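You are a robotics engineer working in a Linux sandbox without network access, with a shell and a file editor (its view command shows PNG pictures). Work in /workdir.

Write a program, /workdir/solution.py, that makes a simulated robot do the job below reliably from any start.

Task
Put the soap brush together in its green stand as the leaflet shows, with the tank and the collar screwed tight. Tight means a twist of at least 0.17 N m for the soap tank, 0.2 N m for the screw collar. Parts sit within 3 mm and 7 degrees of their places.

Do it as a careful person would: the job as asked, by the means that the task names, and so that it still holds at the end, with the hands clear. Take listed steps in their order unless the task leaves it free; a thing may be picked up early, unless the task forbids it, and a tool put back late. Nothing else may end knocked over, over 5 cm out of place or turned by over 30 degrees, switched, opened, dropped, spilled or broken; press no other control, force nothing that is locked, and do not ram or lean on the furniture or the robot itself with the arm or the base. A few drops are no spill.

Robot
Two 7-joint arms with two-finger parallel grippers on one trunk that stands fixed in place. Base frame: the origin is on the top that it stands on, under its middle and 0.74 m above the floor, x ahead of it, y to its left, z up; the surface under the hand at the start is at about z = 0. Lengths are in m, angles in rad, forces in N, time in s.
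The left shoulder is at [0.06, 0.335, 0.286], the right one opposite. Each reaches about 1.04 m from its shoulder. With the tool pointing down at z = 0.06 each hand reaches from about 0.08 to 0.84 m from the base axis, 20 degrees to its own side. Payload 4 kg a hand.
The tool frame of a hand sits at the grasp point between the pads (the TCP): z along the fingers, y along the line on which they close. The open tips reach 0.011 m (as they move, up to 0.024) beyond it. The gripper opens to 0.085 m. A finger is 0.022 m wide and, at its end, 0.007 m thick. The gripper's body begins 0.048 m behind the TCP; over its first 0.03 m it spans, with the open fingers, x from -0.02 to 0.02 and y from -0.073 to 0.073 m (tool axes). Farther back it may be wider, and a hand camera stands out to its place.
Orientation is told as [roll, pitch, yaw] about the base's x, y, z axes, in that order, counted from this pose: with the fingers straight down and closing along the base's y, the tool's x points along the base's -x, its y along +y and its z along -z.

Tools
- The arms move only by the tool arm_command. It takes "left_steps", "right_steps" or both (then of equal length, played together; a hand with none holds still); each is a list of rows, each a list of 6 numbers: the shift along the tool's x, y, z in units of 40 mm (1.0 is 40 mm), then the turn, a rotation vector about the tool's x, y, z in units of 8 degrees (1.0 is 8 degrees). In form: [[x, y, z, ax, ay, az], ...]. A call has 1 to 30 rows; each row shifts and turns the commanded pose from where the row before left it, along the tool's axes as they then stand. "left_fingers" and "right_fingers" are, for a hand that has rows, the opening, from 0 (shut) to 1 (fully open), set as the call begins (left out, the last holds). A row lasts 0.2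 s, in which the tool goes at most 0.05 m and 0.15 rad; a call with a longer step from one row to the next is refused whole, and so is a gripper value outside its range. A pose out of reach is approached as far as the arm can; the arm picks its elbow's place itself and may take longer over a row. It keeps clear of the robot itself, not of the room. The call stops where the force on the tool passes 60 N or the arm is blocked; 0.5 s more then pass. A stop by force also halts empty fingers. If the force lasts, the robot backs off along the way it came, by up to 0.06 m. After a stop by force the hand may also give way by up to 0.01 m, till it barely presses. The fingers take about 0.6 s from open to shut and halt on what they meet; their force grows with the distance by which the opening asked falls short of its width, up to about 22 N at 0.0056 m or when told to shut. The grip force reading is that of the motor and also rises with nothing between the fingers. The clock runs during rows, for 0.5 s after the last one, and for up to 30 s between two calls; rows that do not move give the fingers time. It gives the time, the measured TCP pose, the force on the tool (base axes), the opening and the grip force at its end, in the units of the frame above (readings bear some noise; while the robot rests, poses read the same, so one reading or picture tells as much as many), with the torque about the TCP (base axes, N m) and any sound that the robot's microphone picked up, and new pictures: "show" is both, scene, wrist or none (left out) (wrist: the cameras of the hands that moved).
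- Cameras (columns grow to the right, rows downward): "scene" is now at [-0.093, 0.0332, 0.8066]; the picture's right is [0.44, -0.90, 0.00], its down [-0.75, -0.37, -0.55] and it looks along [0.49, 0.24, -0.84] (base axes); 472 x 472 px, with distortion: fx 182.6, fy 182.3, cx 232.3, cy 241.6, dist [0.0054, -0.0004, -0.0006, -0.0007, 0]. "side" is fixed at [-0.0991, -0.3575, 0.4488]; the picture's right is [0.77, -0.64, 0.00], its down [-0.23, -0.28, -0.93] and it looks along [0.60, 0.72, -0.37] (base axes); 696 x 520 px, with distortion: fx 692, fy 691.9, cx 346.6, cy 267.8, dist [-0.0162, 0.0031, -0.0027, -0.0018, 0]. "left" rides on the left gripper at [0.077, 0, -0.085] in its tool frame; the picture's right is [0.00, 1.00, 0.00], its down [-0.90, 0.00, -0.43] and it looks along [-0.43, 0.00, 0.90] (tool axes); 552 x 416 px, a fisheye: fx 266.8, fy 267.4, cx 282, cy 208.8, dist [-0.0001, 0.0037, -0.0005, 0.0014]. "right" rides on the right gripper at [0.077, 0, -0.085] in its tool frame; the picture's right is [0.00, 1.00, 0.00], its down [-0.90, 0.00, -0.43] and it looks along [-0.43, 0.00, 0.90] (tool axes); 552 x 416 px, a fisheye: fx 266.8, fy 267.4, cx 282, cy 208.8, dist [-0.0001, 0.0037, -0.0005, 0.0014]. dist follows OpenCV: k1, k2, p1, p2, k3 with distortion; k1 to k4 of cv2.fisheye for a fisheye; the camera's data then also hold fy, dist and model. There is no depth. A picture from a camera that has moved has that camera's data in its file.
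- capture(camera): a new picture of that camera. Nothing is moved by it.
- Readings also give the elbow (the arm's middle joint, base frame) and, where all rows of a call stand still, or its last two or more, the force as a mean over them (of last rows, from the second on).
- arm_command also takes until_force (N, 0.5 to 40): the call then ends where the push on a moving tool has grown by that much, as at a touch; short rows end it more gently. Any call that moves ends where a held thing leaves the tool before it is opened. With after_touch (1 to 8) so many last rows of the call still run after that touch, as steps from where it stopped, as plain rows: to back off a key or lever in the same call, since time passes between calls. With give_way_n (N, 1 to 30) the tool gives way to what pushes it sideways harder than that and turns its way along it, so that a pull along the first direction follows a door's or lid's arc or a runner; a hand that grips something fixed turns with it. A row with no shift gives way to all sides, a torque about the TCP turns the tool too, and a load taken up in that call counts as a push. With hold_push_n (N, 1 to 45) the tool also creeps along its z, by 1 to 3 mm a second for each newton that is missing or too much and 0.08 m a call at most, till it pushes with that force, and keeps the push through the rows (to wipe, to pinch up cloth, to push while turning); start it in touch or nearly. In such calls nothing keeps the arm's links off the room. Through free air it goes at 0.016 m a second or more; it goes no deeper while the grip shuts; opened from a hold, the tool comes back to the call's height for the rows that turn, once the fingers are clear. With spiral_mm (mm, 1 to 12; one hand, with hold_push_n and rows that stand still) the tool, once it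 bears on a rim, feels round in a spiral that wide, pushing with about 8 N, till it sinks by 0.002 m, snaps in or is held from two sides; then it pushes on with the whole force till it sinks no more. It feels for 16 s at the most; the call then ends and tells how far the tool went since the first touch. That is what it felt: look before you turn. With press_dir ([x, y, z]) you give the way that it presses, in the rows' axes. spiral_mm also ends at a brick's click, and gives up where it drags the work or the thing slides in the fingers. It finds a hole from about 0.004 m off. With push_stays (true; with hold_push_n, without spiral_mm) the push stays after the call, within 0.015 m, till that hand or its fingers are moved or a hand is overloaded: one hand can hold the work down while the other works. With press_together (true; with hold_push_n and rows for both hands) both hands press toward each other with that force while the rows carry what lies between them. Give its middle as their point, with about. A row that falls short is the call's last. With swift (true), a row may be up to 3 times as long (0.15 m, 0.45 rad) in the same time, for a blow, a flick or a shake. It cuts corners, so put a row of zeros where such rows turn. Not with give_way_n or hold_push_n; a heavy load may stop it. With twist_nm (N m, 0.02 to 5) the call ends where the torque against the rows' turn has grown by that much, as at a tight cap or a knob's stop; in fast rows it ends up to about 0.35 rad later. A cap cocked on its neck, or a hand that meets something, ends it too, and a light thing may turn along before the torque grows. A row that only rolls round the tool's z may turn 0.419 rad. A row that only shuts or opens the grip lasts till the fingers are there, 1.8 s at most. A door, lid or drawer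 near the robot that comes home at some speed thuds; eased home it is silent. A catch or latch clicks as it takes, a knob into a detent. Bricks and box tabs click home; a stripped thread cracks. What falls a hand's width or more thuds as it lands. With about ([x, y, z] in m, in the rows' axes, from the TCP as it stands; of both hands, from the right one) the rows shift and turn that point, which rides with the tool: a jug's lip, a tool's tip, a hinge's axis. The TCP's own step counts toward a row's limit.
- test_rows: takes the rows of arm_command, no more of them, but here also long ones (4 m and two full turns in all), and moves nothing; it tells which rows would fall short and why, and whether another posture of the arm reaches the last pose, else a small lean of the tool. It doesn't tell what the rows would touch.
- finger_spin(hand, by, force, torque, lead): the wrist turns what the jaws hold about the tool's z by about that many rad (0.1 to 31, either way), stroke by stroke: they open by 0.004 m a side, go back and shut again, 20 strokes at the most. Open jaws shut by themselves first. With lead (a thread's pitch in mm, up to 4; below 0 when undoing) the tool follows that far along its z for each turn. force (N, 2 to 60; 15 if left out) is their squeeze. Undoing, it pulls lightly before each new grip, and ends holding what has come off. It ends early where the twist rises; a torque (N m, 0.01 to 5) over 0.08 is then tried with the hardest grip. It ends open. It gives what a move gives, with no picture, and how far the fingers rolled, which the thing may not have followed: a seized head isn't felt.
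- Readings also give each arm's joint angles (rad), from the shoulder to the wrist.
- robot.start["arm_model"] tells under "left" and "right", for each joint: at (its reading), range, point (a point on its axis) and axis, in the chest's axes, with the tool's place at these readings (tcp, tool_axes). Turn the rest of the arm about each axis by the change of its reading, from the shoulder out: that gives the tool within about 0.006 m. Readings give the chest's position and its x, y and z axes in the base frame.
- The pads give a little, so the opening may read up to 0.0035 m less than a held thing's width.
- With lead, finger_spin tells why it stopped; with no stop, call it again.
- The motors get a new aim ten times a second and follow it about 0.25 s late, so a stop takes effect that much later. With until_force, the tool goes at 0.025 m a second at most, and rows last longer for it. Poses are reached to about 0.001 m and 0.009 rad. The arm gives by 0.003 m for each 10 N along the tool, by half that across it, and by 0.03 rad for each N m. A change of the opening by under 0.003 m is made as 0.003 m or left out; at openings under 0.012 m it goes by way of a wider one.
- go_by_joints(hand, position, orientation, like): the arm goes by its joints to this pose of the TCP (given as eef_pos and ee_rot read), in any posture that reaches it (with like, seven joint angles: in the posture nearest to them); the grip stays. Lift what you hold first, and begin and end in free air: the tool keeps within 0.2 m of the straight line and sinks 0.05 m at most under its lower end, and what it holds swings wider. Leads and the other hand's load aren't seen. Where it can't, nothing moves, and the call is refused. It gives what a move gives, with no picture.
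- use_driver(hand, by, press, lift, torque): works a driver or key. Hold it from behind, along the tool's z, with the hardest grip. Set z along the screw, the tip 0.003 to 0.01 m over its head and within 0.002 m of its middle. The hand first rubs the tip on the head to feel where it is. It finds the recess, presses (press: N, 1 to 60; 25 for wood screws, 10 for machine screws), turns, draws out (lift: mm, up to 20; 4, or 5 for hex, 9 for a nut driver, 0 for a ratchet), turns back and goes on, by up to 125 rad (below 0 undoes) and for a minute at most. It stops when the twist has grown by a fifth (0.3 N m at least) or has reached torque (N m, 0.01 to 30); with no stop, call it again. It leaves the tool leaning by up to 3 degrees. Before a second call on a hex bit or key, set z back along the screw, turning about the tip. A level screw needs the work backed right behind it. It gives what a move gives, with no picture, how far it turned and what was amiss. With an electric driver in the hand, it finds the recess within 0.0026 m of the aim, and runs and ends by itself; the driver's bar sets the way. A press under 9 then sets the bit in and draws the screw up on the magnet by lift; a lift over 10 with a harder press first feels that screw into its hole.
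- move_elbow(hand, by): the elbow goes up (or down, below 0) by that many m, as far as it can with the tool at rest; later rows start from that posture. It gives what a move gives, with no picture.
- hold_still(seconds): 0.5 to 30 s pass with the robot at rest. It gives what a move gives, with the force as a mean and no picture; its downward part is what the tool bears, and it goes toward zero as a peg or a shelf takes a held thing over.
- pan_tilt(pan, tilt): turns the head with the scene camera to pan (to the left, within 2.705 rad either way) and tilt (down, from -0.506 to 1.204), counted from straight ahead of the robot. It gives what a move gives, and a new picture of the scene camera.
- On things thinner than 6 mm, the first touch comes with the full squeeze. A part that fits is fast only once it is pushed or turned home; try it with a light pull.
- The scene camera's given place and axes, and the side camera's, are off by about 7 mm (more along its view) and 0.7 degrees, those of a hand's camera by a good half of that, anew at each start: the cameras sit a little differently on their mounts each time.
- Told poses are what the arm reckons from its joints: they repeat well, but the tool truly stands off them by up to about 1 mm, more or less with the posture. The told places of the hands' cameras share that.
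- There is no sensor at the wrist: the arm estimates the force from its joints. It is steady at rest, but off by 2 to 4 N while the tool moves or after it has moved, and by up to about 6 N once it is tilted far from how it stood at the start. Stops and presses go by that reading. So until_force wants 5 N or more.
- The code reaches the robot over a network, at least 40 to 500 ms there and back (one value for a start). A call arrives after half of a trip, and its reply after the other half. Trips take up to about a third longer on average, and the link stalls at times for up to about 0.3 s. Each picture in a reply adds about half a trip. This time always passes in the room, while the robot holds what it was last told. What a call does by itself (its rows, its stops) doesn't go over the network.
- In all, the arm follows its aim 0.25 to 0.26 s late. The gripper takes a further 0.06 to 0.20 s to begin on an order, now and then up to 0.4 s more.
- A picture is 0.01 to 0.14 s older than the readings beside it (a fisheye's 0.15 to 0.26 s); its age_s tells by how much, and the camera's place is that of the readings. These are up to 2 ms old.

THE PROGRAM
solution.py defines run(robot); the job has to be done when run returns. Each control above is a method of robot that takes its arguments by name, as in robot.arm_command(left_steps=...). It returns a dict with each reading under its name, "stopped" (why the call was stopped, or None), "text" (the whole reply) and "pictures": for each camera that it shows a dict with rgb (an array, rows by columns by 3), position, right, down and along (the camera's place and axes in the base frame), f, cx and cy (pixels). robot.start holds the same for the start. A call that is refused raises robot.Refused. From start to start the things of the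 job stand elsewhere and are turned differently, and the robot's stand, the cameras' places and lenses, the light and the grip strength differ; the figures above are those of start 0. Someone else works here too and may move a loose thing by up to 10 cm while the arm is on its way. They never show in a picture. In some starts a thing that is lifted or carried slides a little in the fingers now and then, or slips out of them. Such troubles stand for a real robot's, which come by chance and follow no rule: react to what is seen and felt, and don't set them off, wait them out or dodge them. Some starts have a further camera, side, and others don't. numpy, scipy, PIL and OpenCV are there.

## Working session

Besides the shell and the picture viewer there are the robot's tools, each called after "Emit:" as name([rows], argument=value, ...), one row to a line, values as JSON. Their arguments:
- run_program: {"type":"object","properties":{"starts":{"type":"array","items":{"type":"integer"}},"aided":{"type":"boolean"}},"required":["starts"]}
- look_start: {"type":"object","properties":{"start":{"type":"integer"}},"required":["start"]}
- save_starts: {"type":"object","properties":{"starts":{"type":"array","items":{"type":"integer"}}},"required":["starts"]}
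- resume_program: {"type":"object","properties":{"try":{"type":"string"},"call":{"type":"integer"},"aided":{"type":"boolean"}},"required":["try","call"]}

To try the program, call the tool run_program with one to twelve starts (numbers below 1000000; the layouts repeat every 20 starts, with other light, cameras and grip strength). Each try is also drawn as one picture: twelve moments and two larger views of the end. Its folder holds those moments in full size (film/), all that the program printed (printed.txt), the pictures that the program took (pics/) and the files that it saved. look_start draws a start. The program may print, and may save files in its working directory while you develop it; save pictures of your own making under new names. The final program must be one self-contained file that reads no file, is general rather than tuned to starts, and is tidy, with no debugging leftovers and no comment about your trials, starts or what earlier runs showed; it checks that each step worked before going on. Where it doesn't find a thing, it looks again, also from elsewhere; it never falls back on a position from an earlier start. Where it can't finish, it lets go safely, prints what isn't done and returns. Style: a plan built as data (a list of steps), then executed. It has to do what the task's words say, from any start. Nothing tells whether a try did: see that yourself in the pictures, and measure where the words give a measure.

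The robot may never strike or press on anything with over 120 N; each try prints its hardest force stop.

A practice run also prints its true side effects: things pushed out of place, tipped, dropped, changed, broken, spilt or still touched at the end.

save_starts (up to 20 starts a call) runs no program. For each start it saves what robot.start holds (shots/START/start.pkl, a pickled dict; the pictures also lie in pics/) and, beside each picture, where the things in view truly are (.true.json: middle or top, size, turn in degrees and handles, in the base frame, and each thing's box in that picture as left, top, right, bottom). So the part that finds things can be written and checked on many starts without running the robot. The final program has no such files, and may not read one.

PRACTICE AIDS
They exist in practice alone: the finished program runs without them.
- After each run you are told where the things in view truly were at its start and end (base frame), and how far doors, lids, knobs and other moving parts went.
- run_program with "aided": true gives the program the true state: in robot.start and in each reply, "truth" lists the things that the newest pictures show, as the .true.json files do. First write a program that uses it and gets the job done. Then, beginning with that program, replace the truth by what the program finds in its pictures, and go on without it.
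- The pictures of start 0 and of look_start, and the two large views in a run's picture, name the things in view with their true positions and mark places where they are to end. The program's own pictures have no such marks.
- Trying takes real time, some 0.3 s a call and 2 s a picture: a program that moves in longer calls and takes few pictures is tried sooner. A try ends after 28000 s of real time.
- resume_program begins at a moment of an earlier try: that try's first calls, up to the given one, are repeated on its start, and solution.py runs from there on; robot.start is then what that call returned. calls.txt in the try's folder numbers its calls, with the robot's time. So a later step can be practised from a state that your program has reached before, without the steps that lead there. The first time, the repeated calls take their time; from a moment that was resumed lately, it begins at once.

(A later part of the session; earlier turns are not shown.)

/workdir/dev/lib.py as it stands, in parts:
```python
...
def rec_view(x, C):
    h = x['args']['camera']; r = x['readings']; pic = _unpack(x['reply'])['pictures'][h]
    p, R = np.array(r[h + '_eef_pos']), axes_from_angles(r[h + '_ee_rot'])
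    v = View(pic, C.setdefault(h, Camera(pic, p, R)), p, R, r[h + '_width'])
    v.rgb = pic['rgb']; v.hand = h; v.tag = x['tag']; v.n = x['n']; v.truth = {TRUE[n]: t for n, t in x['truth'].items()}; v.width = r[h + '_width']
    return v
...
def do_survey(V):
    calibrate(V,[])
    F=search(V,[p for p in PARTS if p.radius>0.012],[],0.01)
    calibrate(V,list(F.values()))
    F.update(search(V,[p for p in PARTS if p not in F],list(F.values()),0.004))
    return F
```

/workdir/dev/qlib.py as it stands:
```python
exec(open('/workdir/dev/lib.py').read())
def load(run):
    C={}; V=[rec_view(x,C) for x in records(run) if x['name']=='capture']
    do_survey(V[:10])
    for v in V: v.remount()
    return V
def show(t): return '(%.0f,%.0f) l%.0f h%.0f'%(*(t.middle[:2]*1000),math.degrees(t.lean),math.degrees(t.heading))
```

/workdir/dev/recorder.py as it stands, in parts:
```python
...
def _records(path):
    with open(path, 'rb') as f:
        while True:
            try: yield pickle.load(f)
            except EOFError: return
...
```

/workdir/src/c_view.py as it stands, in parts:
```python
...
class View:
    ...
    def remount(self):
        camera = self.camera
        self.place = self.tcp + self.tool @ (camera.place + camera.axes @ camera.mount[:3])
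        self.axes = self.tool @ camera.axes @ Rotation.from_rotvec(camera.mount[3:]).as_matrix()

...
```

```bash
cd /workdir; grep -n "" runs/033_start76/log.txt | sed -n '/pick bristle/,$p' | cut -c1-200 | grep -v " go_ .*w 0.085" | sed -n 1,90p
```

```text
31:== pick bristle head
32:29 t52 arm l 2 fingers=0.934 329.9 170.1 300.1 r -0.004 0.0 1.574 F -0.3 -0.3 0.6 Tz 0.0 w 0.0792 0.1 q3 -0.124   
33:30 t55 go_ l 0  279.9 146.6 116.8 r 0.003 -0.328 2.356 F -0.5 -0.8 0.4 Tz 0.03 w 0.0792 0.1 q3 0.005   
34:31 PIC left pick bristle head wall 82 
35:  # check_loose [-0.3  0.1  0. ]
36:32 t56 arm l 3 fingers=0.934 279.9 146.9 69.4 r 0.003 -0.33 2.354 F -0.8 -1.2 0.0 Tz -0.15 w 0.0792 0.1 q3 0.003   head(318,199,19,-173,0)
37:33 PIC left pick bristle head wall 84 head(319,201,19,-173,0)
38:PRINT Setback: the bristle head is not where it stood.
39:== let_go 
40:34 t58 arm l 2 fingers=1 280.0 146.8 69.7 r 0.003 -0.328 2.354 F -0.6 -1.4 0.1 Tz -0.16 w 0.0853 0.1 q3 0.003   head(340,225,19,-173,0)
41:35 t62 arm l 3 force=20 279.8 147.4 169.8 r 0.003 -0.328 2.354 F -0.2 -0.4 -0.5 Tz -0.13 w 0.0853 0.0 q3 -0.007   
45:== find 
48:41 PIC left find  wall 102 
50:43 PIC left find  wall 107 
53:46 PIC right find  wall 112 
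55:48 PIC right find  wall 116 
57:50 PIC right find  wall 119 
59:52 PIC right find  wall 124 
62:55 PIC right find  wall 130 
65:58 PIC left find  wall 134 
67:60 PIC left find  wall 137 
70:63 PIC left find  wall 143 
71:  # fit_stacked stand [ 0.7 -0.1  0. ] 0.76 0.93
72:  # fit_stacked stand [-0.3 -0.8  0. ] 0.84 0.91
73:  # fit_stacked stand [0.9 0.5 0. ] 0.71 0.17
74:  # fit_stacked stand [-1.  -0.1  0. ] 0.68 0.85
75:== review_stack 
77:65 PIC left review_stack  wall 146 
78:  # fit_stacked stand [-0.4 -0.2  0. ] 0.84 0.41
79:  # sight stand[-0.4 -0.2  0. ] tank[ 0.3 -0.2  0. ] button[0.2 0.5 0.2] collar[0.2 0.1 0. ] valve[-0.8 -0.3 -0.7] spring[-0.9 -0.4  0. ] piston[-0.3 -0.2 -0.2]
80:== seek bristle head
82:67 PIC left seek bristle head wall 154 
84:69 PIC left seek bristle head wall 162 
85:  # judge_fallen bristle head [-0.2  0.7  0. ] l0 h0 0.65
86:  # search_near [-0.2  0.7  0. ] l0 h0
87:== pick bristle head
88:70 t135 arm l 2 fingers=0.934 338.0 223.8 108.6 r 0.002 -0.004 0.262 F -0.6 0.5 0.3 Tz -0.16 w 0.0792 0.0 q3 -0.031   
89:71 t142 go_ l 0  344.0 221.1 117.7 r -0.002 -0.328 2.353 F -0.2 -0.6 0.2 Tz -0.05 w 0.0792 0.0 q3 0.009   
90:72 PIC left pick bristle head wall 176 
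91:  # check_loose [0.  0.6 0. ]
92:73 t143 arm l 3 fingers=0.934 344.4 220.6 69.5 r -0.002 -0.33 2.353 F -1.1 0.5 0.3 Tz 0.05 w 0.0792 0.0 q3 0.012   
93:74 PIC left pick bristle head wall 178 
94:  # check_loose [-0.1  0.6  0. ]
95:75 t146 arm l 2 force=8 fingers=0.793 344.2 221.1 40.6 r -0.002 -0.328 2.353 F -0.9 -0.3 0.7 Tz -0.08 w 0.0673 0.0 q3 0.016   
96:76 t148 arm l 2 fingers=0 344.4 221.2 40.8 r -0.002 -0.328 2.353 F -0.8 -0.3 0.9 Tz -0.07 w 0.0536 35.1 q3 0.016   head(341,225,19,-173,0)
97:77 t149 arm l 2  344.1 221.3 116.3 r -0.002 -0.326 2.353 F -0.3 -1.1 0.3 Tz -0.15 w 0.0536 35.0 q3 0.0   head(341,225,95,-173,0)
98:== set_down 
99:78 t156 arm l 28  220.6 378.6 94.2 r -0.007 1.237 -1.58 F -0.4 -0.5 -0.5 Tz 0.1 w 0.0536 34.8 q3 -0.719   head(221,400,88,0,90)
100:79 t157 arm l 1  220.2 378.4 53.7 r -0.002 1.239 -1.571 F -0.7 0.4 1.4 Tz -0.11 w 0.0536 35.1 q3 -0.648   head(220,400,47,0,90)
101:80 t159 arm l 10 force=6 219.7 378.9 29.2 r -0.002 1.237 -1.571 F 0.2 0.4 1.3 Tz 0.17 w 0.0536 34.5 q3 -0.616   head(220,400,23,0,90)
102:== release 
103:81 t160 arm l 2 fingers=0.819 219.7 378.9 29.2 r -0.002 1.237 -1.571 F 0.2 0.4 1.6 Tz 0.15 w 0.0705 0.0 q3 -0.616  ['heard: thud'] head(214,693,-711,0,86)
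104:82 t162 arm l 3  220.2 379.5 113.8 r -0.002 1.232 -1.571 F -0.8 -0.3 0.6 Tz -0.04 w 0.0705 0.0 q3 -0.745   head(222,735,-721,-46,180)
105:== seek bristle head
106:83 t164 go_ l 0  225.4 395.9 209.3 r 0.855 0.871 -0.039 F -0.8 0.2 0.5 Tz -0.21 w 0.0705 0.1 q3 -0.51   
107:84 t166 go_ l 0  225.3 394.7 296.1 r 0.571 0.375 0.562 F -0.8 0.1 -0.4 Tz -0.15 w 0.0705 0.1 q3 -0.253   
108:85 t168 go_ l 0  219.5 399.7 420.4 r 0.0 0.002 1.045 F 0.0 -1.1 0.2 Tz -0.12 w 0.0705 0.1 q3 0.026   
109:86 t170 go_ l 0  241.7 409.5 304.5 r 0.002 0.002 1.045 F -1.2 -0.4 0.4 Tz -0.08 w 0.0705 0.0 q3 0.051   
110:87 t172 go_ l 0  219.9 400.5 198.9 r 0.002 0.002 1.045 F -0.8 -1.4 1.3 Tz 0.03 w 0.0705 0.0 q3 0.031   
111:88 PIC left seek bristle head wall 210 
112:89 t179 go_ l 0  219.8 400.3 198.4 r 0.004 0.0 -3.142 F -0.6 -0.8 -0.3 Tz 0.07 w 0.0705 0.0 q3 -0.005   
113:90 PIC left seek bristle head wall 217 
114:  # judge_fallen bristle head [ -11.6 -327.3  740. ] l180 h0 0.13
115:  # judge_fallen bristle head [ -14.9 -283.6  740. ] l180 h0 0.10
116:  # judge_fallen bristle head [  33.1 -331.4  740. ] l180 h0 0.12
117:  # judge_fallen bristle head [  50.8 -258.2  748. ] l90 h0 0.10
118:  # search_near None
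119:PRINT Setback: the bristle head is not where it was set down.
120:== let_go 
121:91 t182 go_ l 0  303.4 510.3 274.4 r 0.002 -0.002 -2.442 F -0.6 -0.3 -0.3 Tz 0.09 w 0.0705 0.0 q3 0.089   
122:92 t184 go_ l 0  329.7 639.9 340.3 r 0.003 -0.001 -1.74 F -0.3 -1.2 -1.1 Tz -0.06 w 0.0705 0.1 q3 0.009   
123:== find 
124:93 t185 arm l 2 fingers=1 329.9 639.8 340.4 r 0.003 -0.001 -1.742 F -0.3 -1.2 -1.3 Tz -0.07 w 0.0853 0.0 q3 0.009   
127:96 PIC left find  wall 227 
129:98 PIC left find  wall 232 
132:101 PIC right find  wall 240 
134:103 PIC right find  wall 244 
136:105 PIC right find  wall 247 
138:107 PIC right find  wall 253 
141:110 PIC right find  wall 260 
144:113 PIC left find  wall 265 
146:115 PIC left find  wall 269 
149:118 PIC left find  wall 276 
150:  # fit_stacked stand [-0.  -0.3  0. ] 0.77 0.94
151:  # fit_stacked stand [-0.6 -0.3  0. ] 0.83 0.90
152:  # fit_stacked stand [0.4 0.6 0. ] 0.70 0.20
153:  # fit_stacked stand [-1.   0.2  0. ] 0.69 0.85
154:== review_stack 
156:120 PIC left review_stack  wall 281 
157:  # fit_stacked stand [-0.3  0.3  0. ] 0.85 0.40
```

```bash
cd /workdir && grep -n "" runs/033_start66/log.txt | cut -c1-200 | grep -E "PRINT|search_near|judge_fallen|== (pick|set_down|seek|find)|sight|(head|valve|spring|piston|tank)\(" | sed -n 1,120p
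```

```text
1:== find 
2:1 t1 arm l 1  412.4 558.5 319.8 r 0.0 -0.002 0.0 F 0.0 -0.4 -0.4 Tz 0.04 w 0.0851 0.0 q3 0.501   stand(376,261,11,-146,0) head(384,135,19,70,0) valve(547,413,13,152,0) spring(262,90,13,-19,0) piston
27:  # sight stand[-0.2  0.2  0. ] head[-0.7  0.5  0. ] tank[-0.3  0.6  0. ] button[-0.3  0.   0.2] collar[-0.3  0.2  0. ] valve[ 0.2  0.3 -0.7] spring[-1.8 -0.6  0. ] piston[-0.3 -0.  -0.2]
28:== pick bristle head
38:33 t65 arm l 2  381.8 129.2 115.5 r -0.002 -0.329 1.311 F -0.8 0.2 0.7 Tz -0.09 w 0.0536 31.5 q3 -0.024   head(384,135,94,70,0)
39:== set_down 
40:34 t72 arm l 27  293.8 379.1 93.1 r 0.01 1.242 -1.824 F -2.5 -0.7 2.3 Tz -0.14 w 0.0536 30.4 q3 -0.412   head(299,399,86,164,90)
41:35 t73 arm l 1  294.1 378.7 54.2 r 0.016 1.245 -1.819 F -1.5 -2.3 1.7 Tz -0.08 w 0.0536 30.8 q3 -0.375   head(299,399,47,163,90)
42:36 t76 arm l 10 force=6 294.6 379.2 37.7 r 0.011 1.241 -1.822 F -2.2 -1.9 3.4 Tz -0.15 w 0.0536 30.9 q3 -0.363 STOP in row 8 (left hand): force  head(299,399,31,166,90)
44:37 t77 arm l 2 fingers=0.819 294.7 379.2 37.7 r 0.012 1.241 -1.822 F -2.3 -1.9 3.6 Tz -0.16 w 0.0704 0.0 q3 -0.363   head(305,397,27,173,87)
46:== seek bristle head
52:  # judge_fallen bristle head [-0.4  7.3 -8. ] l180 h0 0.26
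53:  # judge_fallen bristle head [-94.  48.   0.] l90 h90 0.03
54:  # judge_fallen bristle head [-1.9 59.2  0. ] l90 h104 0.05
55:  # judge_fallen bristle head [-31.8  53.8  -8. ] l180 h0 0.12
56:  # search_near None
57:PRINT Setback: the bristle head is not where it was set down.
63:== find 
99:  # sight stand[0.1 0.6 0. ] tank[-0.3  0.2  0. ] button[-0.4  0.1  0.2] collar[-0.2  0.   0. ] valve[-0.2  0.3 -0.7] spring[-1.6 -0.1  0. ] piston[-0.3 -0.2 -0.2]
100:== seek bristle head
105:  # judge_fallen bristle head [-5.8  7.1 -8. ] l180 h0 0.22
106:  # judge_fallen bristle head [-19.5  55.1  -8. ] l180 h0 0.13
107:  # judge_fallen bristle head [47.8 56.  -8. ] l180 h0 0.14
108:  # search_near None
117:  # judge_fallen bristle head [-121.4  135.8    0. ] l90 h-90 0.05
118:  # judge_fallen bristle head [-121.9  212.6   -8. ] l180 h0 0.04
119:  # judge_fallen bristle head [ 33.3 245.4   0. ] l90 h0 0.04
120:  # judge_fallen bristle head [-36.   84.8  -8. ] l180 h0 0.07
121:  # search_near None
126:  # judge_fallen bristle head [-154.9  193.2   -8. ] l180 h0 0.07
127:  # judge_fallen bristle head [-150.7  267.    -8. ] l180 h0 0.09
128:  # judge_fallen bristle head [-43.3 172.8   0. ] l90 h3 0.12
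129:  # judge_fallen bristle head [-81.8 308.5  -8. ] l180 h0 0.15
130:  # search_near None
156:  # sight stand[0.1 0.6 0. ] tank[-0.1  0.1  0. ] button[-0.3  0.5  0.2] collar[-0.1 -0.1  0. ] valve[-1.1  0.4 -0.7] spring[-1.3 -0.2  0. ] piston[-0.5 -0.2 -0.2]
157:== seek bristle head
163:  # judge_fallen bristle head [-1.   3.8 -8. ] l180 h0 0.30
164:  # judge_fallen bristle head [-26.2  53.5  -8. ] l180 h0 0.11
165:  # judge_fallen bristle head [39.7 55.1 -8. ] l180 h0 0.10
166:  # search_near [-1.   3.8 -8. ] l180 h0
167:== pick soap valve
178:130 t316 arm l 2  541.6 415.8 109.5 r -0.002 -0.328 -0.527 F -0.3 0.0 0.0 Tz 0.12 w 0.014 30.4 q3 0.047   valve(548,412,88,152,0)
179:== set_down 
180:131 t324 arm l 30  279.2 436.2 135.2 r -0.714 0.748 1.094 F -0.5 0.6 1.2 Tz 0.25 w 0.014 30.7 q3 0.489   valve(286,419,123,-137,72)
181:132 t327 arm l 10  204.5 415.4 78.0 r -0.005 1.244 2.349 F 0.0 -0.2 2.5 Tz 0.34 w 0.014 31.4 q3 0.621   valve(219,400,71,48,90)
182:133 t328 arm l 2  205.4 415.1 37.9 r -0.007 1.244 2.348 F 1.7 0.0 2.4 Tz 0.17 w 0.014 31.0 q3 0.562   valve(220,400,31,49,90)
183:134 t331 arm l 10 force=6 204.9 415.0 18.4 r -0.005 1.244 2.347 F 1.0 -0.2 2.7 Tz 0.4 w 0.014 31.0 q3 0.543 STOP in row 10 (left hand): force  valve(219,400,11,48,90)
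185:135 t333 arm l 2 fingers=0.353 204.9 415.0 18.4 r -0.005 1.244 2.347 F 0.8 -0.3 1.9 Tz 0.41 w 0.0295 0.2 q3 0.543   valve(219,401,7,45,90)
187:== seek soap valve
195:  # judge_fallen soap valve [ 4.1 -3.8  5.2] l0 h0 0.22
196:  # search_near [ 4.1 -3.8  5.2] l0 h0
197:== pick pump spring
207:151 t364 arm l 2 fingers=0 267.9 86.2 35.7 r -0.003 -0.328 2.618 F 0.1 -1.1 0.7 Tz 0.02 w 0.0137 31.0 q3 -0.014   spring(261,90,13,-19,0)
208:152 t366 arm l 2  268.4 85.9 110.6 r -0.002 -0.324 2.618 F -0.6 -0.9 0.8 Tz -0.07 w 0.0137 31.3 q3 -0.014   spring(262,90,88,-19,0)
209:== set_down 
210:153 t372 arm l 20  213.7 98.9 78.8 r 0.0 1.236 -1.836 F -2.1 -0.6 2.1 Tz -0.33 w 0.0137 30.9 q3 0.649   spring(220,120,71,163,90)
211:154 t373 arm l 2  214.8 98.9 38.2 r -0.005 1.239 -1.841 F -1.4 -0.7 3.4 Tz 0.0 w 0.0137 30.7 q3 0.625   spring(221,121,30,163,90)
212:155 t376 arm l 10 force=6 214.0 98.6 23.5 r -0.004 1.236 -1.841 F -1.4 -0.8 3.4 Tz -0.12 w 0.0137 31.2 q3 0.614 STOP in row 8 (left hand): force  spring(220,120,15,162,90)
214:156 t377 arm l 2 fingers=0.349 214.1 98.7 23.5 r -0.005 1.236 -1.834 F -2.5 -0.3 3.0 Tz -0.39 w 0.0292 0.1 q3 0.616   spring(220,123,6,168,90)
216:== seek pump spring
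222:  # judge_fallen pump spring [ 0.8 -0.2  0.6] l90 h76 0.23
223:  # judge_fallen pump spring [ 0.7 -0.2  0.6] l90 h76 0.24
224:  # judge_fallen pump spring [-85.5  94.9   0.6] l90 h-97 0.08
225:  # judge_fallen pump spring [58.5 50.1  0.6] l90 h-123 0.01
226:  # search_near [ 0.8 -0.2  0.6] l90 h76
227:== pick pump piston
236:169 t404 arm l 2 fingers=0 327.5 62.4 28.5 r -0.002 -0.33 -3.138 F -2.4 -1.2 1.2 Tz 0.17 w 0.0193 30.5 q3 -0.03   piston(320,62,14,144,0)
237:170 t406 arm l 2  326.9 62.6 103.9 r 0.0 -0.33 -3.138 F -1.0 -1.0 0.7 Tz 0.01 w 0.0193 31.1 q3 -0.019   piston(320,63,89,144,0)
238:== set_down 
239:171 t414 arm l 30  219.1 -22.7 80.5 r -0.536 1.169 0.396 F -2.0 -1.0 1.0 Tz 0.52 w 0.0193 31.0 q3 0.272   piston(211,-34,73,-37,89)
240:172 t415 arm l 2  228.0 -26.3 78.6 r -0.012 1.239 1.037 F -2.4 -0.2 0.7 Tz 0.56 w 0.0193 31.0 q3 0.284   piston(220,-38,70,-30,90)
241:173 t416 arm l 2  227.5 -26.8 37.6 r -0.014 1.241 1.035 F 0.6 0.6 0.4 Tz 0.26 w 0.0193 30.9 q3 0.257   piston(220,-39,30,-30,90)
242:174 t418 arm l 10 force=6 228.1 -27.2 23.1 r -0.007 1.234 1.04 F -1.7 0.3 3.4 Tz 0.63 w 0.0193 30.9 q3 0.25 STOP in row 8 (left hand): force  piston(220,-39,15,-30,90)
244:175 t420 arm l 2 fingers=0.415 228.1 -27.3 23.3 r 0.009 1.236 1.054 F -1.4 -0.7 3.5 Tz 0.45 w 0.0353 0.1 q3 0.25   piston(224,-33,9,-52,105)
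246:== seek pump piston
254:  # judge_fallen pump piston [-0.4 -0.2 -0.1] l105 h60 0.54
255:  # search_near [-0.4 -0.2 -0.1] l105 h60
256:== pick soap tank
271:196 t464 arm r 2  155.8 224.7 114.7 r 0.003 -0.332 -3.142 F 3.1 1.5 -1.0 Tz 0.19 w 0.0517 30.6 q3 -0.031   tank(149,225,101,86,0)
272:== set_down 
273:197 t470 arm r 23  333.2 -28.5 92.7 r -0.001 1.246 2.093 F 5.7 -2.7 -2.6 Tz -0.24 w 0.0517 30.6 q3 0.714   tank(340,-41,85,30,90)
274:198 t471 arm r 2  333.1 -28.0 52.6 r -0.002 1.245 2.093 F 6.6 -2.2 -2.3 Tz -0.4 w 0.0517 30.8 q3 0.691   tank(340,-41,45,30,90)
275:199 t474 arm r 10 force=6 332.5 -27.9 33.3 r 0.0 1.243 2.095 F 5.7 -2.8 -1.3 Tz -0.31 w 0.0517 31.0 q3 0.681 STOP in row 10 (right hand): force  tank(340,-41,26,30,90)
277:200 t476 arm r 2 fingers=0.796 332.5 -27.9 33.3 r 0.0 1.243 2.095 F 5.8 -2.8 -2.1 Tz -0.31 w 0.068 0.0 q3 0.681   tank(336,-43,26,30,90)
279:== seek soap tank
280:202 t479 go_ r 0  336.6 -68.6 56.3 r 0.11 0.587 1.885 F 4.8 -2.5 -0.3 Tz -0.22 w 0.068 0.0 q3 0.377   tank(337,-42,26,30,90)
281:203 t481 go_ r 0  340.2 -40.5 107.6 r 0.002 0.003 1.571 F 1.6 1.5 0.2 Tz -0.02 w 0.068 0.2 q3 0.026   tank(336,-40,26,36,90)
285:  # judge_fallen soap tank [-0.5  0.3  0. ] l90 h127 0.59
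286:  # search_near [-0.5  0.3  0. ] l90 h127
287:== pick pump button
299:PRINT Setback: the right hand fell short of its aim (stopped in row 2 (right hand): the held thing left the tool; the commanded pose is now the measured one).
307:== find 
345:  # sight stand[0.3 0.3 0. ] collar[-0.3  0.   0. ]
346:== seek bristle head
352:  # judge_fallen bristle head [  30.7 -437.4   -8. ] l180 h0 0.35
353:  # judge_fallen bristle head [ -74.8 -418.3    0. ] l90 h-37 0.04
354:  # search_near [  30.7 -437.4   -8. ] l180 h0
355:== seek soap valve
361:  # judge_fallen soap valve [ 5.  -3.1  5.2] l0 h0 0.29
362:  # search_near [ 5.  -3.1  5.2] l0 h0
363:== seek pump spring
369:  # judge_fallen pump spring [-0.8  2.2  0.6] l90 h-97 0.20
370:  # judge_fallen pump spring [2.6 0.8 0.6] l90 h-104 0.19
371:  # judge_fallen pump spring [-85.2  12.2   0.6] l90 h14 0.04
372:  # judge_fallen pump spring [-91.6   4.    0.6] l90 h14 0.04
373:  # search_near [-0.8  2.2  0.6] l90 h-97
374:== seek pump piston
379:  # judge_fallen pump piston [-0.1 -0.1 -0.1] l105 h60 0.59
380:  # judge_fallen pump piston [-99.3  59.1  -0.1] l105 h7 0.03
381:  # judge_fallen pump piston [-1.004e+02  2.460e+01 -1.000e-01] l105 h-153 0.03
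382:  # search_near [-0.1 -0.1 -0.1] l105 h60
383:== seek soap tank
389:  # judge_fallen soap tank [-29.2 444.5   0. ] l90 h-104 0.20
390:  # judge_fallen soap tank [-43.6 489.4   0. ] l90 h-90 0.15
391:  # judge_fallen soap tank [ 17.5 497.    0. ] l90 h93 0.10
392:  # search_near None
401:  # judge_fallen soap tank [-53.2 512.4   0. ] l90 h-134 0.06
402:  # judge_fallen soap tank [-68.5 549.1   0. ] l90 h177 0.08
403:  # judge_fallen soap tank [-59.9 646.4   0. ] l90 h-3 0.05
404:  # judge_fallen soap tank [ -1.5 682.2   0. ] l90 h-3 0.06
```

```bash
cd /workdir && sed -n 287,300p runs/033_start66/log.txt | cut -c1-250; cat > dev/q6.py <<'E'
exec(open("/workdir/dev/qlib.py").read())
def load_upto(run,last):
    C={}; V=[]
    for x in _records(f'/workdir/runs/{run}/replies.pkl'):
        if x['n']>last: break
        if x['name']=='capture': V.append(rec_view(x,C))
    do_survey(V[:10])
    for v in V: v.remount()
    return V
if __name__=='__main__':
    V=load_upto('033_start76',92); A=[V[0].rgb,V[1].rgb,V[-2].rgb]
    V=load_upto('033_start66',150); S=[v for v in V if v.tag.startswith('seek')]; print([(v.n,v.tag) for v in S])
    cv2.imwrite('dev/out.png',np.vstack([np.hstack(A),np.hstack([S[0].rgb,S[1].rgb,S[-1].rgb]),np.hstack([S[-2].rgb,V[0].rgb,V[1].rgb])])[...,::-1])
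E
python dev/q6.py
```

```text
== pick pump button
207 t491 arm r 2 fingers=0.553 339.8 -39.9 107.1 r -0.002 -0.002 -2.618 F 2.5 -0.6 -0.5 Tz 0.21 w 0.0468 0.1 q3 -0.009   
208 t493 go_ r 0  377.1 14.2 104.0 r 0.042 -0.159 -2.215 F 4.2 0.2 0.6 Tz 0.1 w 0.0468 0.0 q3 -0.01   
209 t495 go_ r 0  401.8 56.0 103.5 r 0.0 -0.33 -1.831 F 3.5 0.3 0.6 Tz 0.14 w 0.0468 0.0 q3 -0.028   
210 PIC right pick pump button wall 581 
  # check_loose [-0.2  0.5  0.2]
211 t497 arm r 3 fingers=0.553 401.9 56.1 54.9 r 0.0 -0.33 -1.831 F 2.9 -0.8 0.0 Tz 0.13 w 0.0468 0.1 q3 -0.028   
212 PIC right pick pump button wall 584 
  # check_loose [-0.4  0.1  0.2]
213 t500 arm r 2 force=8 fingers=0.412 401.3 55.5 29.5 r 0.0 -0.33 -1.831 F 3.2 0.2 0.0 Tz 0.11 w 0.0347 0.1 q3 -0.028   
214 t502 arm r 2 fingers=0.218 401.5 55.8 29.4 r 0.0 -0.33 -1.832 F 4.0 -1.2 0.3 Tz -0.08 w 0.0203 5.0 q3 -0.028 STOP in row 2 (right hand): the held thing left the tool  button(400,48,10,111,1)
215 t503 arm r 2  401.4 55.4 105.2 r 0.002 -0.325 -1.833 F 2.5 -0.8 0.7 Tz -0.12 w 0.0187 0.0 q3 -0.037 STOP in row 2 (right hand): the held thing left the tool  button(401,64,10,112,0)
PRINT Setback: the right hand fell short of its aim (stopped in row 2 (right hand): the held thing left the tool; the commanded pose is now the measured one).
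== let_go 
[(41, 'seek bristle head'), (43, 'seek bristle head'), (77, 'seek bristle head'), (79, 'seek bristle head'), (83, 'seek bristle head'), (87, 'seek bristle head'), (89, 'seek bristle head'), (91, 'seek bristle head'), (94, 'seek bristle head'), (96, 'seek bristle head'), (99, 'seek bristle head'), (101, 'seek bristle head'), (103, 'seek bristle head'), (105, 'seek bristle head'), (109, 'seek bristle head'), (111, 'seek bristle head'), (113, 'seek bristle head'), (116, 'seek bristle head'), (119, 'seek bristle head'), (121, 'seek bristle head'), (141, 'seek soap valve'), (143, 'seek soap valve')]
```

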